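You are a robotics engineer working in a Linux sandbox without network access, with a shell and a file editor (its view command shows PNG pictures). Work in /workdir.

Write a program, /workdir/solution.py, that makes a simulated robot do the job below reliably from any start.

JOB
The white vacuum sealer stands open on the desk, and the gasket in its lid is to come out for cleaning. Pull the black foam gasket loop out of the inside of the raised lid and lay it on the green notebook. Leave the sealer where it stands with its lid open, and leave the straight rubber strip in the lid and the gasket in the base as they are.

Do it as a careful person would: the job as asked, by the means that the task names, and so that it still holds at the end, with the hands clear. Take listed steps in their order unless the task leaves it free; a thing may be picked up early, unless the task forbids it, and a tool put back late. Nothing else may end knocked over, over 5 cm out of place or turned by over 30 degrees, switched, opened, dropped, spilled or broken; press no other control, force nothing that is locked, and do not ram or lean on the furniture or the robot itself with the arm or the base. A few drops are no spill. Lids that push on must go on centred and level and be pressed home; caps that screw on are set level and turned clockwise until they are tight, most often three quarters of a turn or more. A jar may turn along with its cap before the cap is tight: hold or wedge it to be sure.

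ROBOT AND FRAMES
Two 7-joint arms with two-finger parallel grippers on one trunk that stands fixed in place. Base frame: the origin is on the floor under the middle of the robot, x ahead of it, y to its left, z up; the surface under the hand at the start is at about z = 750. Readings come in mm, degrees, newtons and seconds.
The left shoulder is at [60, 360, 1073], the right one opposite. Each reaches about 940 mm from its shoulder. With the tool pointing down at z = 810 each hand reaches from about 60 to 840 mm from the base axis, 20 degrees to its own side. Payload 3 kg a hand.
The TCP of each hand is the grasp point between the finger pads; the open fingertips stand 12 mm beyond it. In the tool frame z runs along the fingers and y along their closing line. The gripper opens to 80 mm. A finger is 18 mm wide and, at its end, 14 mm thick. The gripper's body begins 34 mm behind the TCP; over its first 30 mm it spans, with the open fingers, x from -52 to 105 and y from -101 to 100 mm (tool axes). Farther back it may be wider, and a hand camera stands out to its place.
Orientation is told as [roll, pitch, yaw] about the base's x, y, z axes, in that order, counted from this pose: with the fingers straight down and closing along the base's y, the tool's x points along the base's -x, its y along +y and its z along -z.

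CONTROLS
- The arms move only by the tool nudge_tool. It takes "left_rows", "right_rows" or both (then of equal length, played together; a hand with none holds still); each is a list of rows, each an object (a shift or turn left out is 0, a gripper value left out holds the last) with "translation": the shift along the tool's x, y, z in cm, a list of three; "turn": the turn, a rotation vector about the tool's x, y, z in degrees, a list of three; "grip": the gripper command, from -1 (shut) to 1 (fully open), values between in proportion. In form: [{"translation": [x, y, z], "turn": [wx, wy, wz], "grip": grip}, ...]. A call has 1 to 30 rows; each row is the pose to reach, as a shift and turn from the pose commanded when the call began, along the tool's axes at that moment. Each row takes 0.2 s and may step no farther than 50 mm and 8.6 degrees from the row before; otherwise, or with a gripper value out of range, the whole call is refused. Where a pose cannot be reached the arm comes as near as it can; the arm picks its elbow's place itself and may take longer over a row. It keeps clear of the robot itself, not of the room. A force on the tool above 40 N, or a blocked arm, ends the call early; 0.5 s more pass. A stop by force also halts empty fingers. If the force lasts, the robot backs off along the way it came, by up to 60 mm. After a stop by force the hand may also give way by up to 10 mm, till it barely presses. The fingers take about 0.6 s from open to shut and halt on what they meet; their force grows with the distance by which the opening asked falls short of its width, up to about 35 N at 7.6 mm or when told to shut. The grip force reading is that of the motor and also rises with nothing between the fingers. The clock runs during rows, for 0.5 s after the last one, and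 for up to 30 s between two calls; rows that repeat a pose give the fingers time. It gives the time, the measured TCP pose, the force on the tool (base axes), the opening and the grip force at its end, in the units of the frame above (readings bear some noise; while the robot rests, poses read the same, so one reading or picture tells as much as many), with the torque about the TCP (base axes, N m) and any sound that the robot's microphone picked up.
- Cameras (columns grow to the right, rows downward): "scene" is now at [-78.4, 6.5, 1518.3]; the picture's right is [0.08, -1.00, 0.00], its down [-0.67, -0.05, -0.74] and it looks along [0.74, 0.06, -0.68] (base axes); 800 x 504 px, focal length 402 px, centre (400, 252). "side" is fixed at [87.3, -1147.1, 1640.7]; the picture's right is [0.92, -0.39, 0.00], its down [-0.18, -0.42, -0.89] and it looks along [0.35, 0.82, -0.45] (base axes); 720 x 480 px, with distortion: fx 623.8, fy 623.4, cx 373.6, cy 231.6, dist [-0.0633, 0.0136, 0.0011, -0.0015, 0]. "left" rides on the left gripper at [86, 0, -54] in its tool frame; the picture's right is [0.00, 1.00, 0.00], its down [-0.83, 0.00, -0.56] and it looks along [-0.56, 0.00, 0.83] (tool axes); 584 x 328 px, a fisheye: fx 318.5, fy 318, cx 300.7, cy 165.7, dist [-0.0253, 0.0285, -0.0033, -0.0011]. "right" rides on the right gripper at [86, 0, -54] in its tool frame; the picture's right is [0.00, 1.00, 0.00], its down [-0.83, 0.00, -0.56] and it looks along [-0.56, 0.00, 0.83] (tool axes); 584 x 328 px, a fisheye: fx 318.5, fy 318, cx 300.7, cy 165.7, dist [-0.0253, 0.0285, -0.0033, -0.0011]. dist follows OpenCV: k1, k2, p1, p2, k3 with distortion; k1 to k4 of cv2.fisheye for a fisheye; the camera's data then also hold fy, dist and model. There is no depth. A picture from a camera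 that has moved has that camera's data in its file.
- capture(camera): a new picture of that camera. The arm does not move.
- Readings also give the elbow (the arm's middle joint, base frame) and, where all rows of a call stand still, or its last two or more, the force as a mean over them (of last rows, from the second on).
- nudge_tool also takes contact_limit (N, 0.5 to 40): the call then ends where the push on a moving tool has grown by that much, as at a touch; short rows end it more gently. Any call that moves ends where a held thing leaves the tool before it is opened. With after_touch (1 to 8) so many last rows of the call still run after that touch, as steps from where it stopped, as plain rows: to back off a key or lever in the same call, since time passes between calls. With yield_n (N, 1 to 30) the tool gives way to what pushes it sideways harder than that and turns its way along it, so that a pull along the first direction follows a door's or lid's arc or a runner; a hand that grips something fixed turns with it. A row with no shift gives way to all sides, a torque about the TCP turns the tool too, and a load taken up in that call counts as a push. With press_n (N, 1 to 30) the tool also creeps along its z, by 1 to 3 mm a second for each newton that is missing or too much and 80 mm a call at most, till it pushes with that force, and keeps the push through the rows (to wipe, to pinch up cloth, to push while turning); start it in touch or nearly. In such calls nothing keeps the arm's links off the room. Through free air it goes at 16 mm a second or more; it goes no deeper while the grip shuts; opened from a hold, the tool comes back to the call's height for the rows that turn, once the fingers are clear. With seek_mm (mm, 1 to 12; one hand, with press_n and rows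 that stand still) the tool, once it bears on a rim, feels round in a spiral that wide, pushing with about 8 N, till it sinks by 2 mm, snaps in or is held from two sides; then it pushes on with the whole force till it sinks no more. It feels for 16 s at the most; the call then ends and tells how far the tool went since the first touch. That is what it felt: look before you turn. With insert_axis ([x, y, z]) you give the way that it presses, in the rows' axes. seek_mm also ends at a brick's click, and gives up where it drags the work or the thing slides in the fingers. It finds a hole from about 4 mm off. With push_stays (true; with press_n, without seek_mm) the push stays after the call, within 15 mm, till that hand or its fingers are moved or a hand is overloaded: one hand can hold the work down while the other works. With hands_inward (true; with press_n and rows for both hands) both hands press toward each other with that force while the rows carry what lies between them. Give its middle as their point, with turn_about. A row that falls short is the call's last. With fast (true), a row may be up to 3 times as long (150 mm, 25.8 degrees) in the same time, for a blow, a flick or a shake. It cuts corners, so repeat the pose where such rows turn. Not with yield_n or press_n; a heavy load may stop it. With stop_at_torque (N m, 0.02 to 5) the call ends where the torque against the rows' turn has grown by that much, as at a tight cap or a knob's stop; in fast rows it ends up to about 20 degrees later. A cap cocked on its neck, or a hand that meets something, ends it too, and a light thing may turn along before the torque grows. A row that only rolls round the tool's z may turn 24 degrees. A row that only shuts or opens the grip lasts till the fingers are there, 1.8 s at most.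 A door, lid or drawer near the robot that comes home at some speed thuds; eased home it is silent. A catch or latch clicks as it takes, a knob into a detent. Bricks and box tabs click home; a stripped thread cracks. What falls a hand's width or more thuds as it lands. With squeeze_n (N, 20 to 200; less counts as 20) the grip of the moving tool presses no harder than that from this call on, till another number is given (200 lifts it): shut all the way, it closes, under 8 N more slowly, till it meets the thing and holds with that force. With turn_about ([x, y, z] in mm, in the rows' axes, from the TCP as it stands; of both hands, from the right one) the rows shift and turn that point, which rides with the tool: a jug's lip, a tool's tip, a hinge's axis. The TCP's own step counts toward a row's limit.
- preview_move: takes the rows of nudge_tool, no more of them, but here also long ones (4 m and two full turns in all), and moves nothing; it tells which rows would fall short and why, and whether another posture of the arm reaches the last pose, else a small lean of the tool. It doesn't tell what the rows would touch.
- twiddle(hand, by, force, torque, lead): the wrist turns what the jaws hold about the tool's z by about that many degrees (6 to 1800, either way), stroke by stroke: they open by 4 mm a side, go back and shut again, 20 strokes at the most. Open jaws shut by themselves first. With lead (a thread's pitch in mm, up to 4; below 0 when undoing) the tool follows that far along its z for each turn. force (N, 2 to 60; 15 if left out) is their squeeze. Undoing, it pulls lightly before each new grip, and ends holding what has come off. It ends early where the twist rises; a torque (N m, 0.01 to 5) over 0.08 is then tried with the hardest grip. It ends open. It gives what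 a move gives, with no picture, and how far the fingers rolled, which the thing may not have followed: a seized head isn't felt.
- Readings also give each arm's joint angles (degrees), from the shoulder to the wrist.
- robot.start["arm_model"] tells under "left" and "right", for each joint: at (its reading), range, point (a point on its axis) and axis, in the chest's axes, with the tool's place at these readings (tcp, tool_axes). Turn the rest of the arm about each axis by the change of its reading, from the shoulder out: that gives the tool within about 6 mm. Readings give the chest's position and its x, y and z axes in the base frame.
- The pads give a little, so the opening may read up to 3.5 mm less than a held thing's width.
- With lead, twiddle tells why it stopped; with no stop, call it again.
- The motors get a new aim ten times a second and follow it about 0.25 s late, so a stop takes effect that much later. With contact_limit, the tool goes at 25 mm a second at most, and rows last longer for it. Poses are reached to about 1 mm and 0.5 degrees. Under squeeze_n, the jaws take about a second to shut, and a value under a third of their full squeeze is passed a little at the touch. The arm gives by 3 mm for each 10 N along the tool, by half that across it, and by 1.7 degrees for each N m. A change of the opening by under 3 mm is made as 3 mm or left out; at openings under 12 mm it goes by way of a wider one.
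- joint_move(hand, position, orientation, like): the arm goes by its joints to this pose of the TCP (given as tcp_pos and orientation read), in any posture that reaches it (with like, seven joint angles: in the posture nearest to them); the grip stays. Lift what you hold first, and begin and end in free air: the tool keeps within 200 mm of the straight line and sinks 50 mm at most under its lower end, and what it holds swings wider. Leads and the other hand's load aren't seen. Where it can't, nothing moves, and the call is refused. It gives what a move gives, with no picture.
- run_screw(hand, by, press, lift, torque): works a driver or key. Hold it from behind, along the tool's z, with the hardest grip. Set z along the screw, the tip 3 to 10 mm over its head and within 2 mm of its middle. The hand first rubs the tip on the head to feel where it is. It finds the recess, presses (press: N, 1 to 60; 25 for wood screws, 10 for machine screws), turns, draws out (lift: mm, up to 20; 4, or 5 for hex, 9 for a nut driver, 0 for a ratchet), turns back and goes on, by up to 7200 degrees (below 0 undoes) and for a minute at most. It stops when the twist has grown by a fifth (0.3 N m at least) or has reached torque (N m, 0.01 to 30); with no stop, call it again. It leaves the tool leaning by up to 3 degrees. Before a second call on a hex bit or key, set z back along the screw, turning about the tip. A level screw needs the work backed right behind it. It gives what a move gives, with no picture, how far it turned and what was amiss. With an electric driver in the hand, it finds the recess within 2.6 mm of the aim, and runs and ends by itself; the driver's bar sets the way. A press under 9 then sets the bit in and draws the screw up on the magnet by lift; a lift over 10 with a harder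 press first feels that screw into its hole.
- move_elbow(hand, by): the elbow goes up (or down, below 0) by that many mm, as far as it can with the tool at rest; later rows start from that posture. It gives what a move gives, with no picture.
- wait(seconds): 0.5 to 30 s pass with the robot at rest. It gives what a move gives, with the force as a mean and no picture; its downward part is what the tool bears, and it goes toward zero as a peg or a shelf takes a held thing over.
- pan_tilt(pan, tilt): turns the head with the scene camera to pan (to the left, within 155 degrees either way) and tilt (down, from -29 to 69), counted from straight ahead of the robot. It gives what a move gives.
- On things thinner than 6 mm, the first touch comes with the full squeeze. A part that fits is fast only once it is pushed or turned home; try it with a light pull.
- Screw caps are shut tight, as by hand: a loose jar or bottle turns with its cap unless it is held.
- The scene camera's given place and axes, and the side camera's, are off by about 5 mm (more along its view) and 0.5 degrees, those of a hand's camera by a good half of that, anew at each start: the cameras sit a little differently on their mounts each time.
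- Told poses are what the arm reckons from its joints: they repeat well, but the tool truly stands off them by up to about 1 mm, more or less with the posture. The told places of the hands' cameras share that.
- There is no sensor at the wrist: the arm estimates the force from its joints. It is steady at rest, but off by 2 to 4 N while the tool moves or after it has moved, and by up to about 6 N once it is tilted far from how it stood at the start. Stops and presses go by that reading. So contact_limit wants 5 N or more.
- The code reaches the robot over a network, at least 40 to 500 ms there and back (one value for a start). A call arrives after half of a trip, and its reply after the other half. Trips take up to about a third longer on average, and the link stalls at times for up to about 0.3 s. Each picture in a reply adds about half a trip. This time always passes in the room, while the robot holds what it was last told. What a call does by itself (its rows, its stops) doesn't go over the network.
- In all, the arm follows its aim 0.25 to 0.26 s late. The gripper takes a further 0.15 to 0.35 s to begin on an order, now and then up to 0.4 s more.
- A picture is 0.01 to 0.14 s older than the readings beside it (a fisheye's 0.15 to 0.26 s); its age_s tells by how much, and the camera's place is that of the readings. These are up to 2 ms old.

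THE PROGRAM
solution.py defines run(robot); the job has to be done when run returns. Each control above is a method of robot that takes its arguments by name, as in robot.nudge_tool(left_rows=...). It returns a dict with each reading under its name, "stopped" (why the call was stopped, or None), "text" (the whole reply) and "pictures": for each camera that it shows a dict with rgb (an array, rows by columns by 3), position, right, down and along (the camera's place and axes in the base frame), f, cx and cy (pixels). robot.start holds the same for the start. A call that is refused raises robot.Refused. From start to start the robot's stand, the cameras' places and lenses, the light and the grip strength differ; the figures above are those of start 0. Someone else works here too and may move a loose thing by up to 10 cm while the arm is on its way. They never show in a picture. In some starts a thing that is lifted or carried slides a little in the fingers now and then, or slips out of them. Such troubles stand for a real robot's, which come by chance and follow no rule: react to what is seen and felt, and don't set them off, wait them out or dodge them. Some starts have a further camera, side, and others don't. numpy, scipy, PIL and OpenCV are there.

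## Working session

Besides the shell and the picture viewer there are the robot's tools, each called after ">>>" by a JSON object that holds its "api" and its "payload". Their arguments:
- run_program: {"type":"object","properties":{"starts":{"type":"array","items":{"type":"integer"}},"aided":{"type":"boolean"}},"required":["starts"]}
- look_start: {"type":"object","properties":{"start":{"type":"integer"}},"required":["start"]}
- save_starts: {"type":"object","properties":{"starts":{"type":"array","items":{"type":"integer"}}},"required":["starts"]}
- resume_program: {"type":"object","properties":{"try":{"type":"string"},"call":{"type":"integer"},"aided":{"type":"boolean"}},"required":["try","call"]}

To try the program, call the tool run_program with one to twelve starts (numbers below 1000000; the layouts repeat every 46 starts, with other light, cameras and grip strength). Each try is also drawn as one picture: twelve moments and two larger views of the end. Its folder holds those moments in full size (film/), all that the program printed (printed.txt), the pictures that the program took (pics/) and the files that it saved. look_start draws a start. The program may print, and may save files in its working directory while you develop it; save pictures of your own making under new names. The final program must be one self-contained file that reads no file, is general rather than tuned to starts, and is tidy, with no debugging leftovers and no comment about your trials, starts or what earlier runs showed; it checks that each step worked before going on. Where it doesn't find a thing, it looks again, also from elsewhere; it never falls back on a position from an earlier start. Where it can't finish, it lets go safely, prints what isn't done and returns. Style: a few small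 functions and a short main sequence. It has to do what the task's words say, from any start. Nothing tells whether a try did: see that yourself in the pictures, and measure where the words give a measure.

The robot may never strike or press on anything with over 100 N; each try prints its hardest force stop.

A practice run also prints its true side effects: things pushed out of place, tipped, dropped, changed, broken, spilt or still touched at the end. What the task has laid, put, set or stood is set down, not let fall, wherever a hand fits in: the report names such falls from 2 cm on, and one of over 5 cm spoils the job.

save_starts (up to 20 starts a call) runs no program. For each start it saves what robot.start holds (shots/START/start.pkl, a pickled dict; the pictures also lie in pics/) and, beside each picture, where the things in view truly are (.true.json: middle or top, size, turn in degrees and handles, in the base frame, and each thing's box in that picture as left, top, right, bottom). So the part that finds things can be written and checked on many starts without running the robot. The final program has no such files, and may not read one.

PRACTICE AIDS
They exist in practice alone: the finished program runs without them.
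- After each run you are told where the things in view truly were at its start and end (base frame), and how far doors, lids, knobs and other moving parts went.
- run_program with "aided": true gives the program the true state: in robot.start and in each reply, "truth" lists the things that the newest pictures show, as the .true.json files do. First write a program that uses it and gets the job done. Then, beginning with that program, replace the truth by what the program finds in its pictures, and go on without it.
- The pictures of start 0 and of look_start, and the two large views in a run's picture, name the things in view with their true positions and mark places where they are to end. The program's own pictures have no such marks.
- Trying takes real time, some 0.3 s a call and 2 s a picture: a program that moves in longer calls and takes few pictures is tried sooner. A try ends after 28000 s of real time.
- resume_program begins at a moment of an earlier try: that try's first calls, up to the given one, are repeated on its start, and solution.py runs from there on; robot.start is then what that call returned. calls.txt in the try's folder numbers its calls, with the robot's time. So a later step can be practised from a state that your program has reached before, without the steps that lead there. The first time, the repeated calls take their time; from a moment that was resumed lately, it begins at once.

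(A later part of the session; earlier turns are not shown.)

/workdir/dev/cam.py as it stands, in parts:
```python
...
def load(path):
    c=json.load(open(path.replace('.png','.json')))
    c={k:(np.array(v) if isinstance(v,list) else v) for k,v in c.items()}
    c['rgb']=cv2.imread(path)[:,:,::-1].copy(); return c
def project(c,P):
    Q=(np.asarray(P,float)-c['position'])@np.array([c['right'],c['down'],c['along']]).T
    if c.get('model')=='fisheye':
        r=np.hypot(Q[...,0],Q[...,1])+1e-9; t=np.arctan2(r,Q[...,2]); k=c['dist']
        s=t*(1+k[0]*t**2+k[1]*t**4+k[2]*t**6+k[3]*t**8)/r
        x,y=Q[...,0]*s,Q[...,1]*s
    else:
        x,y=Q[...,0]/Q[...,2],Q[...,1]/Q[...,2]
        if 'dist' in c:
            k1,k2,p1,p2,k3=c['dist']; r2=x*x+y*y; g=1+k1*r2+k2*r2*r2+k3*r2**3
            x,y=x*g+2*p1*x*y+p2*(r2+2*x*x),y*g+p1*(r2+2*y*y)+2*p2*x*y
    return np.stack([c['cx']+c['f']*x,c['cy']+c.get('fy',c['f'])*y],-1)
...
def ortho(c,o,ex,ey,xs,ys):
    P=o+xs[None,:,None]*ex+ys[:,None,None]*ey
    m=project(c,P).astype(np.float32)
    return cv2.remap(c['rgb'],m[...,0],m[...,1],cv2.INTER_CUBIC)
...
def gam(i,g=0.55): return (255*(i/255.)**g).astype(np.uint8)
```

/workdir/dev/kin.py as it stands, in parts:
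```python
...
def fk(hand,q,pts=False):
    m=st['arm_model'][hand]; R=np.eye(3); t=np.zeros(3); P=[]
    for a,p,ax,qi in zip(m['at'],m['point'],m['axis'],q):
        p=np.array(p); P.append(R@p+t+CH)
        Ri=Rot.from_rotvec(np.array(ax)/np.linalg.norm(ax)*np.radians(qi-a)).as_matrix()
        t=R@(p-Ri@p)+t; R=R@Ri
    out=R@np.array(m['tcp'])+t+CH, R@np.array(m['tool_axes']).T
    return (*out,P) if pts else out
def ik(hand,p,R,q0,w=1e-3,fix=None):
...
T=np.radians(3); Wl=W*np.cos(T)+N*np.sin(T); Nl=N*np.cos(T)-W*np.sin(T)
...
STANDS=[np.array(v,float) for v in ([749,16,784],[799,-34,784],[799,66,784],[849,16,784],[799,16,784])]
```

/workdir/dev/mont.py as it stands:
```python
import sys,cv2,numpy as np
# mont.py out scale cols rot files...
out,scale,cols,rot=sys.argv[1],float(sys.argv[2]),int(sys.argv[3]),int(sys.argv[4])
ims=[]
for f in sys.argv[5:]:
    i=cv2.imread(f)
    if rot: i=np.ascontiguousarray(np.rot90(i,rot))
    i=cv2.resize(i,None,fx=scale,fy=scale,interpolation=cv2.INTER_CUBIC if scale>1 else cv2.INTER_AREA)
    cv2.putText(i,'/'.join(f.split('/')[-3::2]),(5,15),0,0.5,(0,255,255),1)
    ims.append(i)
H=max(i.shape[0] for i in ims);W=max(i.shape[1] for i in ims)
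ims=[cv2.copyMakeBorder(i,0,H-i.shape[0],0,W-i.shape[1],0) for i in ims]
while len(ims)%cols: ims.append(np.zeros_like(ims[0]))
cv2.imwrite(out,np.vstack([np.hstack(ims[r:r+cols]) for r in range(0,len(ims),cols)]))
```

>>> {"api": "run_program", "payload": {"starts": [0], "aided": true}}

```text
start 0: the program ran to its end; ended at 76 s after 58 calls; force stops 0; side effects: sealer was pushed out of place; seal strip was pushed out of place; seal strip came off; picture: runs/010_start0/film.png
truly, at the start (base frame, mm): sealer lid middle [763.0, 18.0, 815.0], turned to 93.0 degrees (shut 0.0, open 93.0); pink mouse top button middle [581.0, 367.0, 783.0], slid to -0.0 (shut 0.0, open 1.0); function one key middle [683.0, 355.0, 861.0], slid to -0.0 (shut 0.0, open 3.0); escape key middle [662.0, 387.0, 861.0], slid to -0.0 (shut 0.0, open 3.0); function two key middle [693.0, 339.0, 861.0], slid to -0.0 (shut 0.0, open 3.0); round mouse mat middle [568.0, 317.0, 751.0], turned -90.0 degrees; function three key middle [703.0, 323.0, 861.0], slid to -0.0 (shut 0.0, open 3.0); pink mouse middle [579.0, 355.0, 769.0], turned -8.0 degrees; one key middle [668.0, 368.0, 840.0], slid to -0.0 (shut 0.0, open 3.0); two key middle [678.0, 352.0, 840.0], slid to -0.0 (shut 0.0, open 3.0); function four key middle [713.0, 307.0, 861.0], slid to -0.0 (shut 0.0, open 3.0); grave key middle [658.0, 384.0, 840.0], slid to -0.0 (shut 0.0, open 3.0); three key middle [688.0, 336.0, 840.0], slid to -0.0 (shut 0.0, open 3.0); rubber sealing strip length middle [771.0, -108.0, 829.0], turned to -0.0 degrees (shut 0.0, open 50.0); four key middle [699.0, 320.0, 840.0], slid to -0.0 (shut 0.0, open 3.0); pink mouse left button middle [570.0, 389.0, 774.0], slid to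 -0.0 (shut 0.0, open 1.0)
truly, at the end (base frame, mm): sealer lid middle [704.0, -10.0, 815.0], turned to 92.9 degrees (shut 0.0, open 93.0); rubber sealing strip length middle [662.0, -127.0, 783.0], turned to -0.0 degrees (shut 0.0, open 50.0); rubber sealing strip length middle [671.0, -86.0, 783.0], turned to -0.0 degrees (shut 0.0, open 50.0); red screwdriver middle [809.0, -235.0, 757.0], turned -178.0 degrees; rubber sealing strip length middle [681.0, -46.0, 783.0], turned to 0.0 degrees (shut 0.0, open 50.0); leather key sleeve middle [834.0, -132.0, 754.0], turned -90.0 degrees; right release button middle [621.0, -175.0, 768.0], slid to -0.0 (shut 0.0, open 3.0); controller left stick middle [889.0, -129.0, 797.0], turned to -0.0 degrees (shut 0.0, open 22.0); rubber sealing strip middle [690.0, -5.0, 783.0], turned -103.0 degrees; library card middle [869.0, -242.0, 789.0], turned -95.0 degrees; steel pry tool middle [789.0, -272.0, 751.0], turned -104.0 degrees; gym card middle [868.0, -247.0, 790.0], turned -95.0 degrees; parking card middle [870.0, -244.0, 789.0], turned -95.0 degrees; bus pass card middle [871.0, -245.0, 790.0], turned -95.0 degrees; bakery card middle [869.0, -248.0, 790.0], turned -95.0 degrees; swimming card middle [867.0, -251.0, 790.0], turned -95.0 degrees
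truly, parts that move: sealer lid turns from 0 (shut) to 93 (open) degrees: 93 at the start, 92.9 to 100 on the way, 92.9 at the end; pink mouse top button slides from 0 (shut) to 1 (open) mm: -0 at the start, -0 to -0 on the way, -0 at the end; function one key slides from 0 (shut) to 3 (open) mm: -0 at the start, -0 to -0 on the way, -0 at the end; escape key slides from 0 (shut) to 3 (open) mm: -0 at the start, -0 to -0 on the way, -0 at the end; function two key slides from 0 (shut) to 3 (open) mm: -0 at the start, -0 to -0 on the way, -0 at the end; function three key slides from 0 (shut) to 3 (open) mm: -0 at the start, -0 to -0 on the way, -0 at the end; one key slides from 0 (shut) to 3 (open) mm: -0 at the start, -0 to -0 on the way, -0 at the end; two key slides from 0 (shut) to 3 (open) mm: -0 at the start, -0 to -0 on the way, -0 at the end
 109.8, 42.9, 11.2] stop None []
   edge [-409.6 -142.7  -38.4] F [ 0.8 -0.6  0.1]
      sealer lid [708.0, -11.0, 813.0] None None 100.0 None
      upper foam gasket [490.0, -118.0, 775.0] -152.0 5 None [760.0, 790.0]
      sealer lid [708.0, -11.0, 813.0] None None 100.0 None
      upper foam gasket [490.0, -118.0, 775.0] -152.0 5 None [760.0, 790.0]
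      notebook [489.0, -120.0, 756.0] -90.0 0 None [750.0, 763.0]
 right t 46.2 [360.0, -182.1, 840.8] [-0.1, 44.4, -97.7] F [-1.3, -1.1, -0.7] gap 9.9 0.0 q [27.5, -0.1, -6.6, 163.4, 100.4, 38.7, 23.9] stop None []
   edge [-412.8 -143.    20.2] F [-1.5 -0.9 -0.7]
      sealer lid [708.0, -11.0, 813.0] None None 100.0 None
      upper foam gasket [490.0, -118.0, 775.0] -152.0 5 None [760.0, 790.0]
      sealer lid [708.0, -11.0, 813.0] None None 100.0 None
      upper foam gasket [490.0, -118.0, 775.0] -152.0 5 None [760.0, 790.0]
      notebook [489.0, -120.0, 756.0] -90.0 0 None [750.0, 763.0]
 right t 49.6 [359.8, -282.4, 931.0] [0.0, 44.6, -97.6] F [-0.9, -1.0, -1.5] gap 80.2 0.0 q [12.9, -26.3, -17.4, 171.7, 56.8, 45.7, 49.1] stop None []
      sealer lid [708.0, -11.0, 813.0] None None 100.0 None
      upper foam gasket [490.0, -118.0, 775.0] -152.0 5 None [760.0, 790.0]
      notebook [489.0, -120.0, 756.0] -90.0 0 None [750.0, 763.0]
J right t 53.3 [750.5, -125.1, 948.5] [-0.1, -9.7, 7.6] F [-0.9, 0.3, -0.5] gap 80.2 0.0 q [1.3, 36.2, 21.7, 90.0, -19.6, 47.8, 22.7] stop None []
 right t 54.5 [749.5, -124.9, 887.9] [0.2, -10.3, 7.6] F [-3.3, -1.4, 2.0] gap 80.2 0.2 q [2.6, 40.8, 19.5, 91.7, -21.7, 40.7, 24.4] stop None []
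 right t 57.7 [734.3, -126.3, 872.8] [0.0, -30.4, 7.5] F [-2.0, -0.1, -0.6] gap 80.2 0.0 q [14.4, 36.0, 1.8, 107.5, -39.3, 8.2, 45.7] stop None []
 right t 61.0 [742.7, -125.6, 856.9] [0.4, -47.1, 7.1] F [-1.0, 0.7, -0.1] gap 80.2 0.0 q [51.8, 52.0, -44.2, 108.3, -37.7, -22.4, 69.1] stop None []
 right t 64.0 [734.7, -66.8, 856.7] [0.2, -47.2, 7.1] F [-0.6, -1.2, -1.1] gap 80.2 0.0 q [56.3, 52.4, -42.8, 105.9, -33.9, -16.7, 69.3] stop None []
 right t 66.9 [726.8, -7.6, 858.1] [0.4, -47.2, 6.9] F [0.6, -2.4, 0.6] gap 79.4 0.0 q [59.6, 53.2, -40.9, 101.8, -30.8, -10.5, 69.8] stop None []
 right t 70.6 [750.4, -185.7, 856.9] [0.3, -47.2, 7.2] F [0.8, -0.5, -0.3] gap 80.2 0.0 q [45.6, 51.4, -43.6, 109.8, -39.5, -27.0, 65.8] stop None []
 right t 74.5 [737.7, -149.7, 869.6] [-0.5, -35.7, 42.7] F [0.3, -1.9, -2.4] gap 80.2 0.0 q [8.3, 53.1, -0.1, 68.9, -143.1, -32.5, 118.6] stop None []
```

```bash
cd /workdir && cat runs/010*/printed.txt | grep -v -E "rubber|vacuum" | cut -c1-190; ls runs/010*/pics/*.png
```

```text
 left t 1.7 [449.8, 400.1, 1049.8] [-0.2, -0.1, 0.0] F [-0.6, 0.0, -2.3] gap 80.2 0.1 q [0.1, -26.2, -5.9, 148.5, -2.8, 57.5, -3.7] stop None []
J right t 5.7 [669.6, -139.6, 901.1] [43.7, -33.6, -22.1] F [-0.2, 0.1, -1.6] gap 80.2 0.1 q [44.4, 26.5, -24.4, 117.8, 129.9, 24.7, -87.2] stop None []
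 right t 7.6 [697.2, -144.7, 822.2] [43.1, -33.4, -22.1] F [0.4, -0.8, -0.7] gap 8.7 0.1 q [41.7, 39.8, -24.1, 110.1, 135.3, 30.1, -89.8] stop None []
 right t 10.7 [735.4, -135.3, 814.3] [43.1, -33.4, -22.1] F [-3.0, -0.2, -1.3] gap 8.7 0.0 q [39.7, 45.7, -23.1, 101.1, 131.2, 28.6, -84.1] stop None []
   edge [ -20.3 -146.9   26.6] F [-2.8  0.3 -1.6]
      sealer lid [763.0, 18.0, 815.0] None None 93.0 None
      upper foam gasket [754.0, 16.0, 809.0] -82.0 87 None [796.0, 821.0]
      sealer lid [763.0, 18.0, 815.0] None None 93.0 None
      upper foam gasket [754.0, 16.0, 809.0] -82.0 87 None [796.0, 821.0]
 right t 14.0 [752.5, -128.7, 806.7] [43.1, -33.4, -22.1] F [-1.5, 0.1, -0.2] gap 8.7 0.1 q [38.9, 49.1, -22.6, 96.3, 129.9, 27.8, -81.7] stop None []
   edge [  -2.  -142.8   20.5] F [-1.5  0.3 -0.3]
      sealer lid [763.0, 18.0, 815.0] None None 93.0 None
      upper foam gasket [754.0, 16.0, 809.0] -82.0 87 None [796.0, 821.0]
 right t 16.9 [757.8, -127.7, 806.1] [43.1, -33.4, -22.1] F [-0.9, -1.0, 1.1] gap 8.7 0.1 q [38.6, 49.9, -22.5, 95.0, 129.2, 27.6, -80.8] stop None []
   edge [   3.9 -142.6   19.9] F [-1.  -0.9  0.9]
      sealer lid [764.0, 18.0, 814.0] None None 94.7 None
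      upper foam gasket [754.0, 16.0, 809.0] -82.0 85 None [795.0, 822.0]
      sealer lid [764.0, 18.0, 814.0] None None 94.7 None
      upper foam gasket [754.0, 16.0, 809.0] -82.0 85 None [795.0, 822.0]
G right t 20.4 [758.6, -127.7, 805.6] [43.1, -33.4, -21.6] F [0.2, -1.4, 1.0] gap 1.9 34.3 q [38.4, 50.0, -22.5, 95.0, 128.6, 27.9, -80.7] stop None []
   edge [   4.3 -142.6   19.5] F [ 0.1 -1.6  1. ]
      sealer lid [764.0, 19.0, 814.0] None None 95.1 None
      upper foam gasket [754.0, 18.0, 809.0] -82.0 85 None [795.0, 822.0]
 right t 23.6 [739.7, -131.7, 808.7] [43.0, -33.4, -21.7] F [0.6, -0.7, -3.5] gap 1.9 35.1 q [39.4, 47.0, -22.8, 99.6, 131.0, 28.5, -83.8] stop None []
   edge [ -15.  -144.1   21.7] F [ 0.6 -0.9 -3.2]
      sealer lid [754.0, 16.0, 816.0] None None 96.3 None
      upper foam gasket [745.0, 15.0, 810.0] -86.0 84 None [795.0, 826.0]
      sealer lid [754.0, 16.0, 816.0] None None 96.3 None
      upper foam gasket [745.0, 15.0, 810.0] -86.0 84 None [795.0, 826.0]
 right t 27.1 [645.4, -142.9, 837.6] [43.0, -33.4, -21.8] F [1.5, -1.8, -2.8] gap 1.9 35.6 q [44.9, 31.8, -24.7, 120.3, 140.0, 30.1, -96.3] stop None []
   edge [-111.4 -142.2   46.7] F [ 0.6 -1.2 -1. ]
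      sealer lid [730.0, -16.0, 797.0] None None 100.0 None
      upper foam gasket [646.0, 4.0, 841.0] -84.0 86 None [827.0, 855.0]
      sealer lid [708.0, -11.0, 813.0] None None 100.0 None
      upper foam gasket [645.0, 4.0, 841.0] -84.0 86 None [826.0, 855.0]
      notebook [489.0, -120.0, 756.0] -90.0 0 None [750.0, 763.0]
 right t 34.1 [359.1, -181.6, 816.0] [0.5, 44.5, -97.3] F [0.1, -0.8, 1.0] gap 1.9 34.7 q [27.8, 5.8, -7.2, 161.6, 105.5, 40.4, 17.3] stop None []
   edge [-411.9 -142.5   -4.5] F [-0.  -0.6  1. ]
      sealer lid [708.0, -11.0, 813.0] None None 100.0 None
      upper foam gasket [490.0, -118.0, 800.0] -153.0 1 None [795.0, 805.0]
      sealer lid [708.0, -11.0, 813.0] None None 100.0 None
      upper foam gasket [490.0, -118.0, 800.0] -153.0 1 None [795.0, 805.0]
      notebook [489.0, -120.0, 756.0] -90.0 0 None [750.0, 763.0]
      sealer lid [708.0, -11.0, 813.0] None None 100.0 None
      upper foam gasket [490.0, -118.0, 800.0] -153.0 1 None [796.0, 805.0]
      notebook [489.0, -120.0, 756.0] -90.0 0 None [750.0, 763.0]
      sealer lid [708.0, -11.0, 813.0] None None 100.0 None
      upper foam gasket [490.0, -118.0, 800.0] -153.0 1 None [796.0, 805.0]
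      notebook [489.0, -120.0, 756.0] -90.0 0 None [750.0, 763.0]
 right t 38.7 [360.2, -181.9, 781.9] [0.7, 44.5, -97.1] F [1.5, -1.1, 0.0] gap 1.9 35.0 q [27.2, 14.1, -7.2, 158.5, 110.5, 43.0, 10.3] stop None []
   edge [-409.5 -142.8  -38.4] F [ 1.7 -1.2 -0.1]
      sealer lid [708.0, -11.0, 813.0] None None 100.0 None
      upper foam gasket [490.0, -118.0, 777.0] -153.0 4 None [764.0, 789.0]
      sealer lid [708.0, -11.0, 813.0] None None 100.0 None
      upper foam gasket [490.0, -118.0, 777.0] -153.0 4 None [764.0, 789.0]
      notebook [489.0, -120.0, 756.0] -90.0 0 None [750.0, 763.0]
G right t 42.4 [360.2, -181.8, 782.0] [-0.1, 44.4, -97.6] F [0.9, -0.5, 0.2] gap 9.9 0.1 q [27.2, 14.1, -7.2, 158.4, 109.8, 42.9, 11.2] stop None []
   edge [-409.6 -142.7  -38.4] F [ 0.8 -0.6  0.1]
      sealer lid [708.0, -11.0, 813.0] None None 100.0 None
      upper foam gasket [490.0, -118.0, 775.0] -152.0 5 None [760.0, 790.0]
      sealer lid [708.0, -11.0, 813.0] None None 100.0 None
      upper foam gasket [490.0, -118.0, 775.0] -152.0 5 None [760.0, 790.0]
      notebook [489.0, -120.0, 756.0] -90.0 0 None [750.0, 763.0]
 right t 46.2 [360.0, -182.1, 840.8] [-0.1, 44.4, -97.7] F [-1.3, -1.1, -0.7] gap 9.9 0.0 q [27.5, -0.1, -6.6, 163.4, 100.4, 38.7, 23.9] stop None []
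   edge [-412.8 -143.    20.2] F [-1.5 -0.9 -0.7]
      sealer lid [708.0, -11.0, 813.0] None None 100.0 None
      upper foam gasket [490.0, -118.0, 775.0] -152.0 5 None [760.0, 790.0]
      sealer lid [708.0, -11.0, 813.0] None None 100.0 None
      upper foam gasket [490.0, -118.0, 775.0] -152.0 5 None [760.0, 790.0]
      notebook [489.0, -120.0, 756.0] -90.0 0 None [750.0, 763.0]
 right t 49.6 [359.8, -282.4, 931.0] [0.0, 44.6, -97.6] F [-0.9, -1.0, -1.5] gap 80.2 0.0 q [12.9, -26.3, -17.4, 171.7, 56.8, 45.7, 49.1] stop None []
      sealer lid [708.0, -11.0, 813.0] None None 100.0 None
      upper foam gasket [490.0, -118.0, 775.0] -152.0 5 None [760.0, 790.0]
      notebook [489.0, -120.0, 756.0] -90.0 0 None [750.0, 763.0]
J right t 53.3 [750.5, -125.1, 948.5] [-0.1, -9.7, 7.6] F [-0.9, 0.3, -0.5] gap 80.2 0.0 q [1.3, 36.2, 21.7, 90.0, -19.6, 47.8, 22.7] stop None []
 right t 54.5 [749.5, -124.9, 887.9] [0.2, -10.3, 7.6] F [-3.3, -1.4, 2.0] gap 80.2 0.2 q [2.6, 40.8, 19.5, 91.7, -21.7, 40.7, 24.4] stop None []
 right t 57.7 [734.3, -126.3, 872.8] [0.0, -30.4, 7.5] F [-2.0, -0.1, -0.6] gap 80.2 0.0 q [14.4, 36.0, 1.8, 107.5, -39.3, 8.2, 45.7] stop None []
 right t 61.0 [742.7, -125.6, 856.9] [0.4, -47.1, 7.1] F [-1.0, 0.7, -0.1] gap 80.2 0.0 q [51.8, 52.0, -44.2, 108.3, -37.7, -22.4, 69.1] stop None []
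 right t 64.0 [734.7, -66.8, 856.7] [0.2, -47.2, 7.1] F [-0.6, -1.2, -1.1] gap 80.2 0.0 q [56.3, 52.4, -42.8, 105.9, -33.9, -16.7, 69.3] stop None []
 right t 66.9 [726.8, -7.6, 858.1] [0.4, -47.2, 6.9] F [0.6, -2.4, 0.6] gap 79.4 0.0 q [59.6, 53.2, -40.9, 101.8, -30.8, -10.5, 69.8] stop None []
 right t 70.6 [750.4, -185.7, 856.9] [0.3, -47.2, 7.2] F [0.8, -0.5, -0.3] gap 80.2 0.0 q [45.6, 51.4, -43.6, 109.8, -39.5, -27.0, 65.8] stop None []
 right t 74.5 [737.7, -149.7, 869.6] [-0.5, -35.7, 42.7] F [0.3, -1.9, -2.4] gap 80.2 0.0 q [8.3, 53.1, -0.1, 68.9, -143.1, -32.5, 118.6] stop None []
runs/010_start0/pics/000_left.png
runs/010_start0/pics/000_right.png
runs/010_start0/pics/000_scene.png
runs/010_start0/pics/000_side.png
runs/010_start0/pics/009_right.png
runs/010_start0/pics/015_right.png
runs/010_start0/pics/021_right.png
runs/010_start0/pics/024_right.png
runs/010_start0/pics/029_right.png
runs/010_start0/pics/030_scene.png
runs/010_start0/pics/031_side.png
runs/010_start0/pics/034_right.png
runs/010_start0/pics/038_right.png
runs/010_start0/pics/042_right.png
runs/010_start0/pics/044_scene.png
runs/010_start0/pics/049_right.png
runs/010_start0/pics/052_right.png
runs/010_start0/pics/056_right.png
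runs/010_start0/pics/059_right.png
runs/010_start0/pics/063_right.png
runs/010_start0/pics/066_right.png
runs/010_start0/pics/070_right.png
```

```bash
cd /workdir && P=runs/010_start0/pics; python3 dev/mont.py /tmp/a.png 1.5 2 2 $P/021_right.png $P/024_right.png $P/029_right.png $P/034_right.png $P/038_right.png $P/042_right.png
```

```text
(no output)
```

View /tmp/a.png

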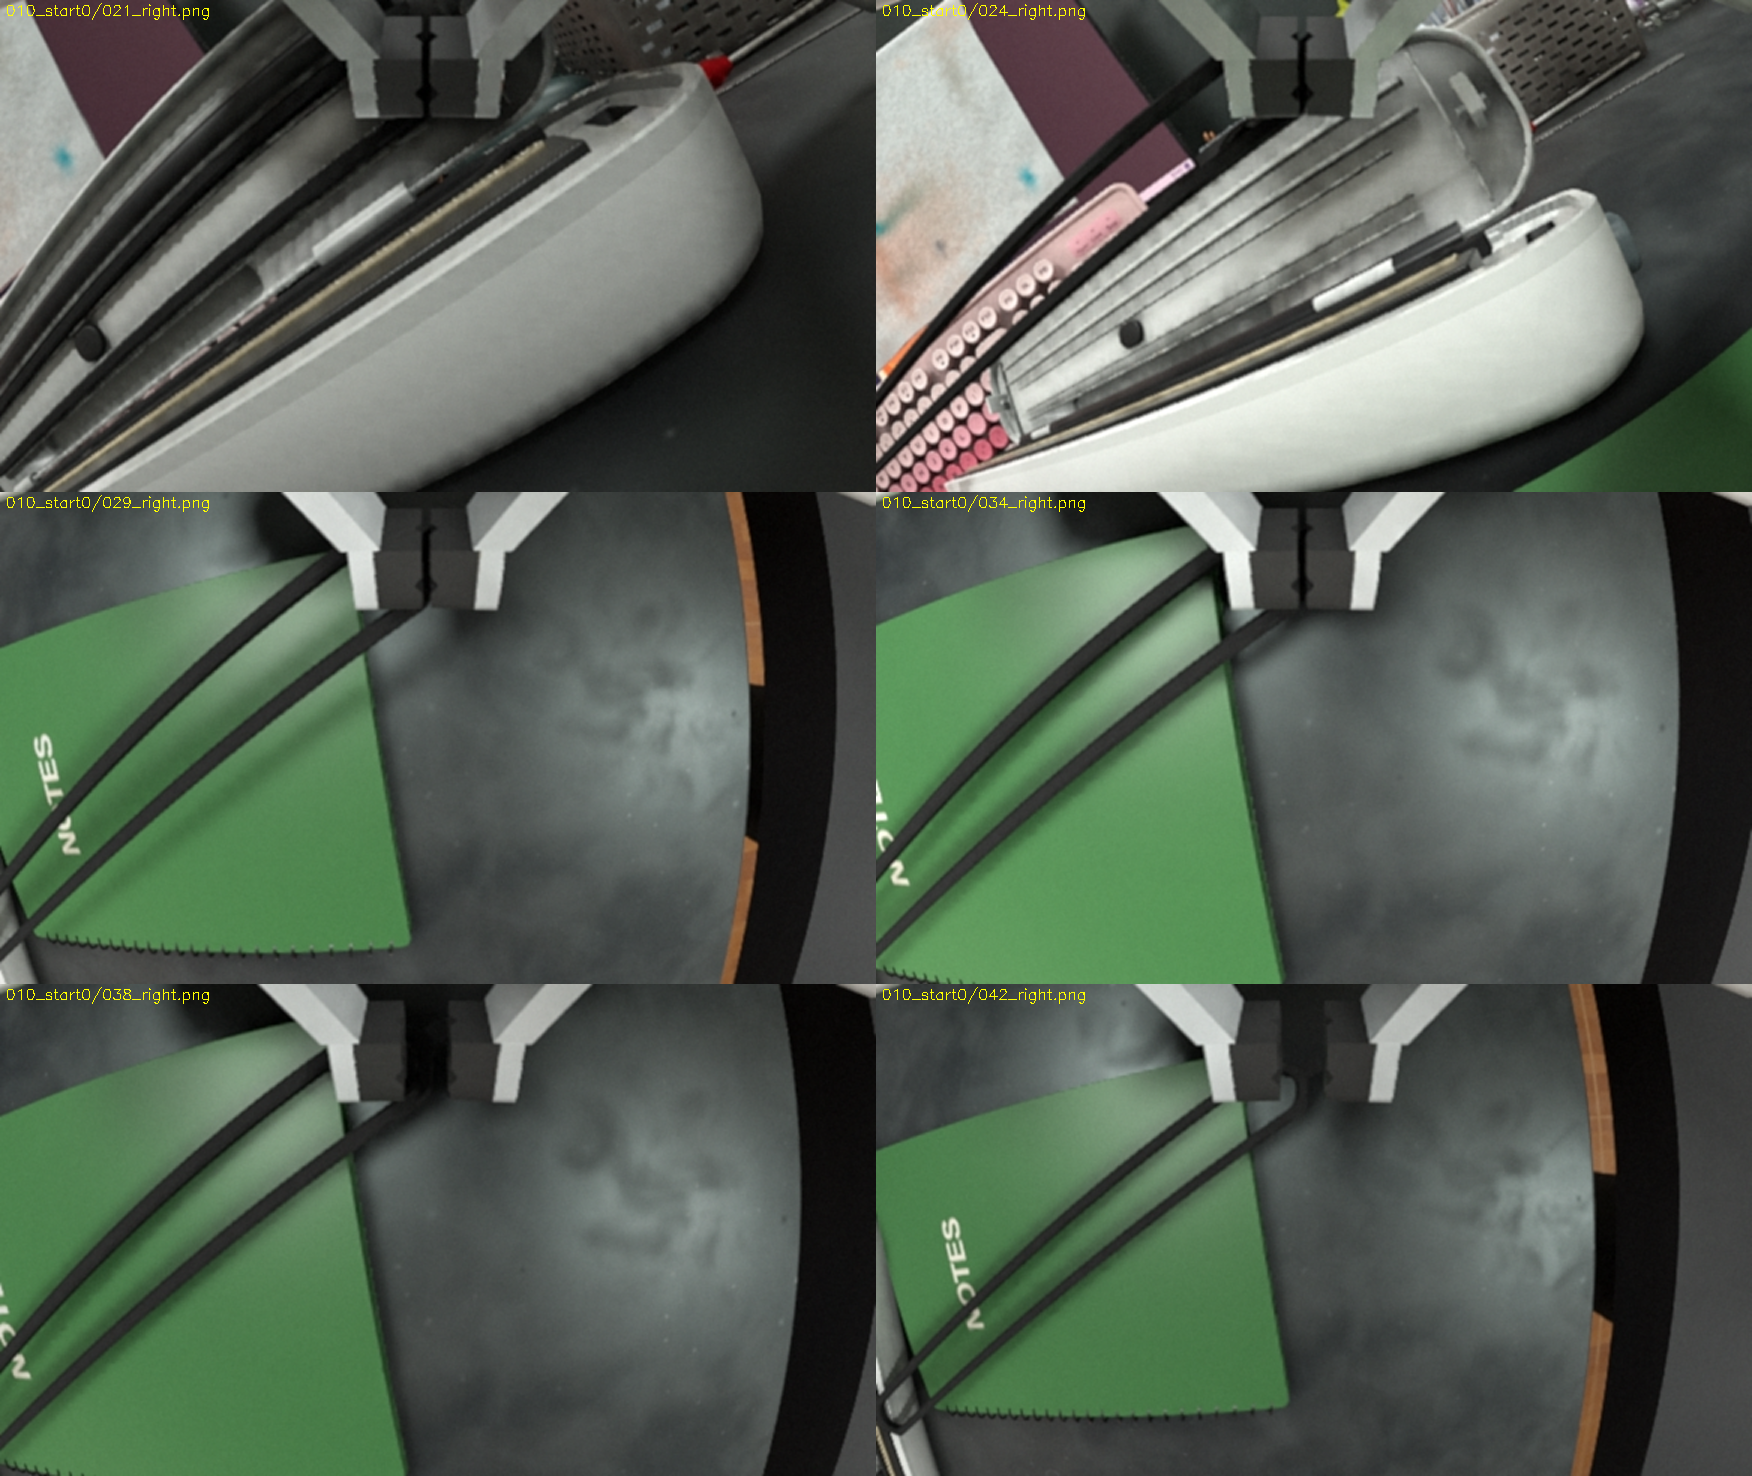

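View /workdir/runs/010_start0/film.png

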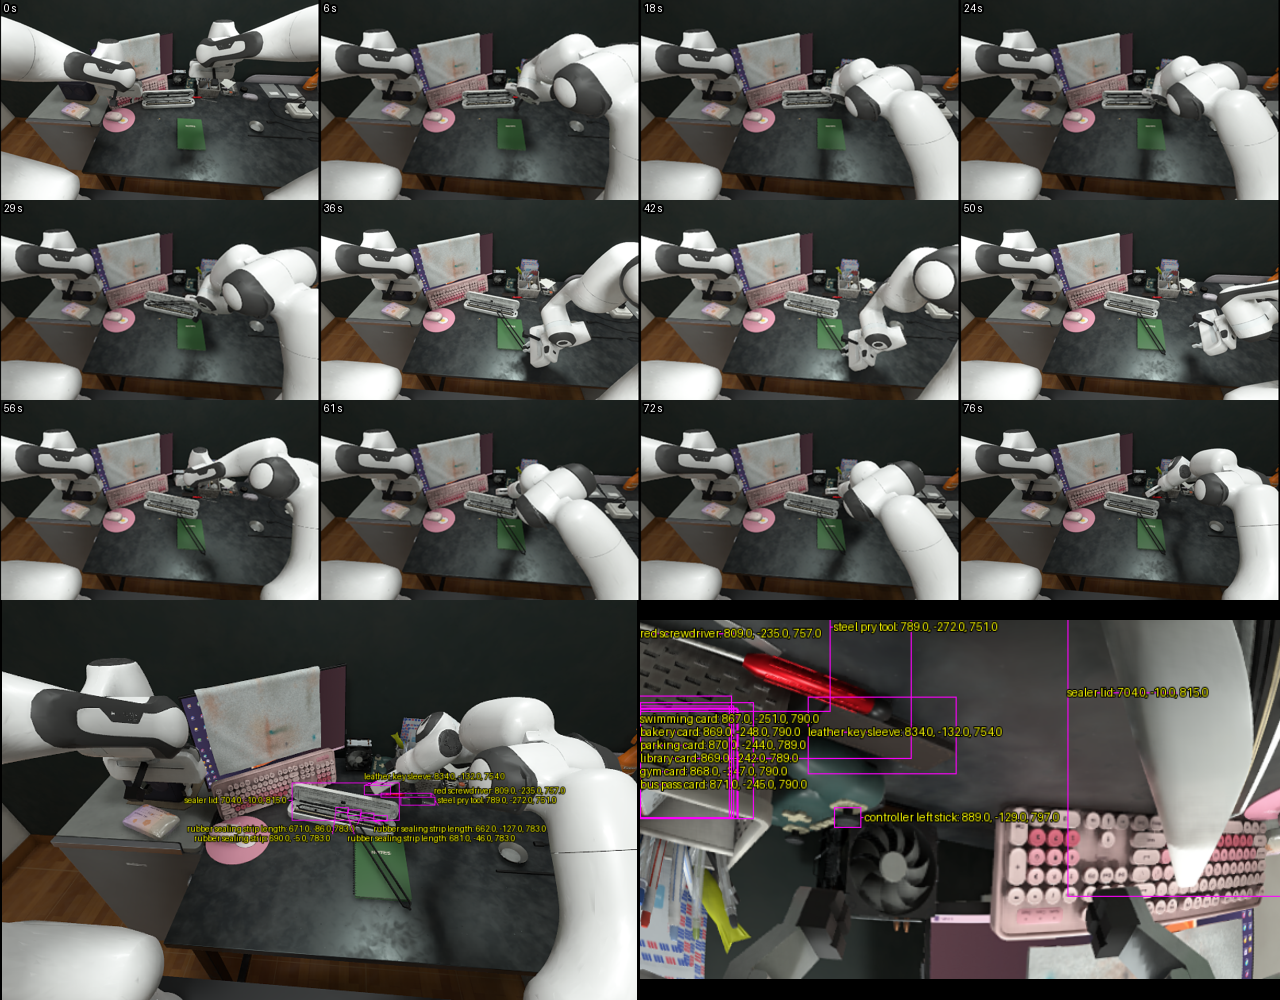

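```bash
cd /workdir && cat > /tmp/k.py <<'EOF'
import sys; sys.path.insert(0,'dev')
from kin import *
np.set_printoptions(precision=0,suppress=True,linewidth=200)
def holdR(phi,lam):
    f=np.radians(phi); z=np.sin(f)*N-np.cos(f)*W; y=np.cos(f)*N+np.sin(f)*W
    return np.array([U,y,z]).T@Rot.from_euler('y',-lam,degrees=True).as_matrix()
for phi,lam in ((47,0),(47,18)):
  for o in STANDS[:4]:
    R=holdR(phi,lam); p=o-N*30+W*40+U*0
    print(phi,lam,o,np.round(R[:,2],2))
    seen=[]
    for q3 in (-70,-50,-30,-10,10,30,50):
      for q5 in (-120,0,120):
       for q7 in (-150,-30,90):
        q,e=ik('left',p,R,np.array([20-q3*.7,45,q3,90,q5,-5,q7]),fix=(2,q3))
        if e<0.5 and not any(np.abs(q-s).max()<2 for s in seen):
            seen.append(q); P=fk('left',q,True)[2]; print('   ',q,'elbow',P[3],'wrist',P[4])
EOF
python3 /tmp/k.py
```

```text
47 0 [749.  16. 784.] [ 1.  0. -1.]
    [ 89.  92. -70.  93.  88.  23. -83.] elbow [ 143.   46. 1036.] wrist [509.  -6. 901.]
    [ 77.  70. -50.  98.  46.   3. -65.] elbow [ 192.   67. 1133.] wrist [510.  22. 907.]
    [ 52.  51. -30.  94. -68.  10.  21.] elbow [ 271.  156. 1217.] wrist [580.  76. 989.]
    [ 36.  47. -10.  93. -85.  21.  27.] elbow [ 299.  202. 1230.] wrist [585.  74. 994.]
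    [ 21.  47.  10.  93. -95.  30.  27.] elbow [ 322.  245. 1230.] wrist [585.  74. 994.]
    [   5.   51.   30.   94. -105.   41.   24.] elbow [ 345.  292. 1217.] wrist [583.  75. 992.]
    [  -9.   61.   50.   95. -117.   53.   19.] elbow [ 368.  346. 1181.] wrist [578.  77. 986.]
47 0 [799. -34. 784.] [ 1.  0. -1.]
    [ 78.  92. -70.  75.  69.  25. -66.] elbow [ 202.   68. 1033.] wrist [560. -30. 906.]
    [ 69.  74. -50.  80.  24.  12. -45.] elbow [ 235.   86. 1107.] wrist [569.  -1. 920.]
    [ 52.  61. -30.  79. -39.  14.  -3.] elbow [ 286.  141. 1162.] wrist [605.  29. 962.]
    [ 37.  58. -10.  76. -66.  23.   9.] elbow [ 315.  183. 1174.] wrist [617.  29. 976.]
    [ 24.  58.  10.  75. -83.  33.  13.] elbow [ 338.  221. 1173.] wrist [621.  29. 979.]
    [ 11.  62.  30.  75. -98.  42.  13.] elbow [ 358.  259. 1159.] wrist [621.  29. 979.]
    [  -0.   70.   50.   76. -113.   54.   10.] elbow [ 376.  298. 1130.] wrist [618.  29. 976.]
47 0 [799.  66. 784.] [ 1.  0. -1.]
    [ 80.  92. -70.  87.  92.  23. -91.] elbow [ 192.   64. 1034.] wrist [560.  32. 901.]
    [ 70.  73. -50.  90.  61.   5. -82.] elbow [ 230.   84. 1114.] wrist [559.  46. 901.]
    [ 45.  54. -30.  90. -64.   6.  14.] elbow [ 300.  179. 1200.] wrist [622. 129. 981.]
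    [ 30.  50. -10.  88. -84.  16.  21.] elbow [ 323.  226. 1213.] wrist [630. 126. 988.]
    [ 15.  50.  10.  87. -96.  26.  21.] elbow [ 341.  271. 1213.] wrist [630. 126. 988.]
    [   0.   54.   30.   88. -106.   37.   19.] elbow [ 358.  318. 1199.] wrist [627. 127. 986.]
    [ -14.   64.   50.   90. -118.   49.   13.] elbow [ 373.  371. 1164.] wrist [621. 129. 980.]
47 0 [849.  16. 784.] [ 1.  0. -1.]
    [ 69.  93. -70.  69.  72.  24. -72.] elbow [ 246.   95. 1028.] wrist [609.  12. 904.]
    [ 61.  78. -50.  73.  34.  12. -56.] elbow [ 271.  111. 1088.] wrist [613.  35. 912.]
    [ 45.  65. -30.  73. -31.  12. -14.] elbow [ 312.  164. 1141.] wrist [644.  75. 950.]
    [ 31.  61. -10.  70. -62.  20.   1.] elbow [ 338.  208. 1153.] wrist [659.  79. 966.]
    [ 19.  62.  10.  68. -81.  29.   6.] elbow [ 355.  244. 1151.] wrist [663.  80. 971.]
    [  7.  66.  30.  68. -97.  38.   6.] elbow [ 370.  280. 1138.] wrist [663.  80. 972.]
    [  -3.   74.   50.   69. -113.   49.    3.] elbow [ 381.  316. 1111.] wrist [660.  80. 968.]
47 18 [749.  16. 784.] [ 1. -0. -1.]
    [  88.   89.  -70.   94.  129.   28. -124.] elbow [ 147.   46. 1048.] wrist [514.   2. 915.]
    [ 63.  64. -50. 100. -38. -26.   6.] elbow [ 258.  117. 1165.] wrist [583. 142. 946.]
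    [  75.   69.  -50.   89.  127.   11. -147.] elbow [ 201.   72. 1136.] wrist [528. -19. 938.]
    [ 53.  55. -30. 104.  -7. -22. -37.] elbow [ 274.  145. 1194.] wrist [539. 120. 905.]
    [  58.   59.  -30.   80.  146.   -1. -185.] elbow [ 257.  121. 1176.] wrist [565. -28. 982.]
    [  33.   49.  -10.   85. -133.    3.   72.] elbow [ 315.  214. 1217.] wrist [ 627.   91. 1013.]
    [ 42.  52. -10. 103.  24. -23. -77.] elbow [ 294.  171. 1201.] wrist [512.  68. 891.]
    [  16.   48.   10.   89. -127.   12.   52.] elbow [ 335.  266. 1222.] wrist [620. 115. 998.]
    [  29.   54.   10.   98.   45.  -28. -109.] elbow [ 319.  202. 1195.] wrist [509.  21. 904.]
    [  -0.   52.   30.   92. -127.   21.   39.] elbow [ 354.  320. 1209.] wrist [612. 128. 984.]
    [ -16.   63.   50.   96. -131.   33.   26.] elbow [ 371.  382. 1171.] wrist [601. 137. 969.]
47 18 [799. -34. 784.] [ 1. -0. -1.]
    [  51.   86.  -70.   40. -103.  -31.  100.] elbow [ 320.  162. 1065.] wrist [ 675.    0. 1025.]
    [  78.   92.  -70.   76.  115.   24. -109.] elbow [ 200.   68. 1031.] wrist [559. -28. 903.]
    [  69.   78.  -50.   73.  101.   10. -117.] elbow [ 233.   83. 1087.] wrist [561. -39. 909.]
    [ 44.  63. -30.  76. -65.  -8.  20.] elbow [ 313.  170. 1154.] wrist [646.  90. 962.]
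    [  58.   69.  -30.   73.   85.   -2. -119.] elbow [ 265.  110. 1119.] wrist [562. -42. 911.]
    [ 49.  63. -30.  84. -25. -12. -18.] elbow [ 299.  152. 1154.] wrist [607.  85. 920.]
    [ 31.  59. -10.  72. -91.   2.  30.] elbow [ 335.  210. 1164.] wrist [655.  85. 974.]
    [  18.   59.   10.   74. -103.   11.   27.] elbow [ 353.  248. 1166.] wrist [653.  86. 971.]
    [   5.   63.   30.   75. -112.   21.   21.] elbow [ 369.  291. 1154.] wrist [648.  89. 964.]
    [  27.   78.   30.   41.   99.  -32. -187.] elbow [ 330.  176. 1071.] wrist [617. -77. 985.]
    [  -7.   72.   50.   78. -123.   32.   13.] elbow [ 382.  336. 1122.] wrist [640.  92. 955.]
47 18 [799.  66. 784.] [ 1. -0. -1.]
    [  79.   89.  -70.   89.  131.   30. -130.] elbow [ 196.   64. 1050.] wrist [567.  46. 920.]
    [ 52.  67. -50.  89. -50. -28.  14.] elbow [ 301.  152. 1148.] wrist [641. 191. 956.]
    [  67.   71.  -50.   85.  125.   15. -148.] elbow [ 241.   94. 1128.] wrist [579.  29. 940.]
    [ 43.  58. -30.  97. -25. -22. -25.] elbow [ 312.  182. 1180.] wrist [601. 181. 914.]
    [  53.   61.  -30.   79.  128.    3. -170.] elbow [ 282.  138. 1164.] wrist [599.  21. 965.]
    [  27.   55.  -10.   74. -142.   -3.   77.] elbow [ 340.  236. 1188.] wrist [ 678.  133. 1017.]
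    [ 33.  54. -10.  98.   8. -21. -68.] elbow [ 323.  207. 1191.] wrist [566. 131. 892.]
    [  10.   53.   10.   81. -126.    6.   46.] elbow [ 355.  292. 1197.] wrist [667. 171. 992.]
    [  22.   55.   10.   94.   37.  -23. -107.] elbow [ 339.  234. 1186.] wrist [559.  73. 902.]
    [  -5.   57.   30.   85. -125.   16.   31.] elbow [ 366.  346. 1185.] wrist [656. 184. 975.]
    [  10.   61.   30.   88.   52.  -30. -137.] elbow [ 359.  267. 1166.] wrist [571.  38. 928.]
    [ -20.   67.   50.   89. -129.   27.   17.] elbow [ 375.  405. 1148.] wrist [643. 191. 959.]
47 18 [849.  16. 784.] [ 1. -0. -1.]
    [  69.   93.  -70.   70.  116.   25. -113.] elbow [ 246.   95. 1030.] wrist [610.  15. 907.]
    [  61.   80.  -50.   67.  102.   13. -121.] elbow [ 271.  111. 1076.] wrist [612.   6. 912.]
    [  51.   72.  -30.   67.   84.    2. -122.] elbow [ 297.  137. 1105.] wrist [613.   4. 914.]
    [ 25.  64. -10.  68. -73.  -3.   9.] elbow [ 355.  236. 1139.] wrist [686. 142. 950.]
    [ 13.  64.  10.  67. -93.   7.  13.] elbow [ 368.  274. 1138.] wrist [690. 142. 954.]
    [   1.   68.   30.   68. -106.   16.    9.] elbow [ 379.  311. 1126.] wrist [686. 142. 951.]
    [ -10.   76.   50.   70. -118.   27.    3.] elbow [ 385.  351. 1099.] wrist [680. 142. 943.]
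```

```bash
cd /workdir && cat > /tmp/o.py <<'EOF'
import sys; sys.path.insert(0,'dev')
from cam import *
o=np.array([749,16,784.])
rows=[]
for k in ['030','027','019']:
    c=load(f'runs/005_start0/pics/{k}_right.png')
    s=8
    xs=np.arange(0,190,1/s); ys=np.arange(8,-70,-1/s)
    i=gam(ortho(c,o,-U,N,xs,ys))[:,:,::-1].copy()
    for x in range(0,190,10): cv2.line(i,((x)*s,0),((x)*s,10),(0,255,255),1); cv2.putText(i,str(x),((x)*s,22),0,0.4,(0,255,255))
    for y in range(-70,8,10): cv2.line(i,(0,(8-y)*s),(10,(8-y)*s),(0,255,255),1); cv2.putText(i,str(y),(12,(8-y)*s),0,0.4,(0,255,255))
    cv2.putText(i,k+str(np.round((c['position']-o)@np.array([N,U,W]).T)),(300,610),0,0.6,(0,0,255),2)
    rows.append(i)
cv2.imwrite('/tmp/a.png',np.vstack(rows))
EOF
python3 /tmp/o.py
```

```text
(no output)
```

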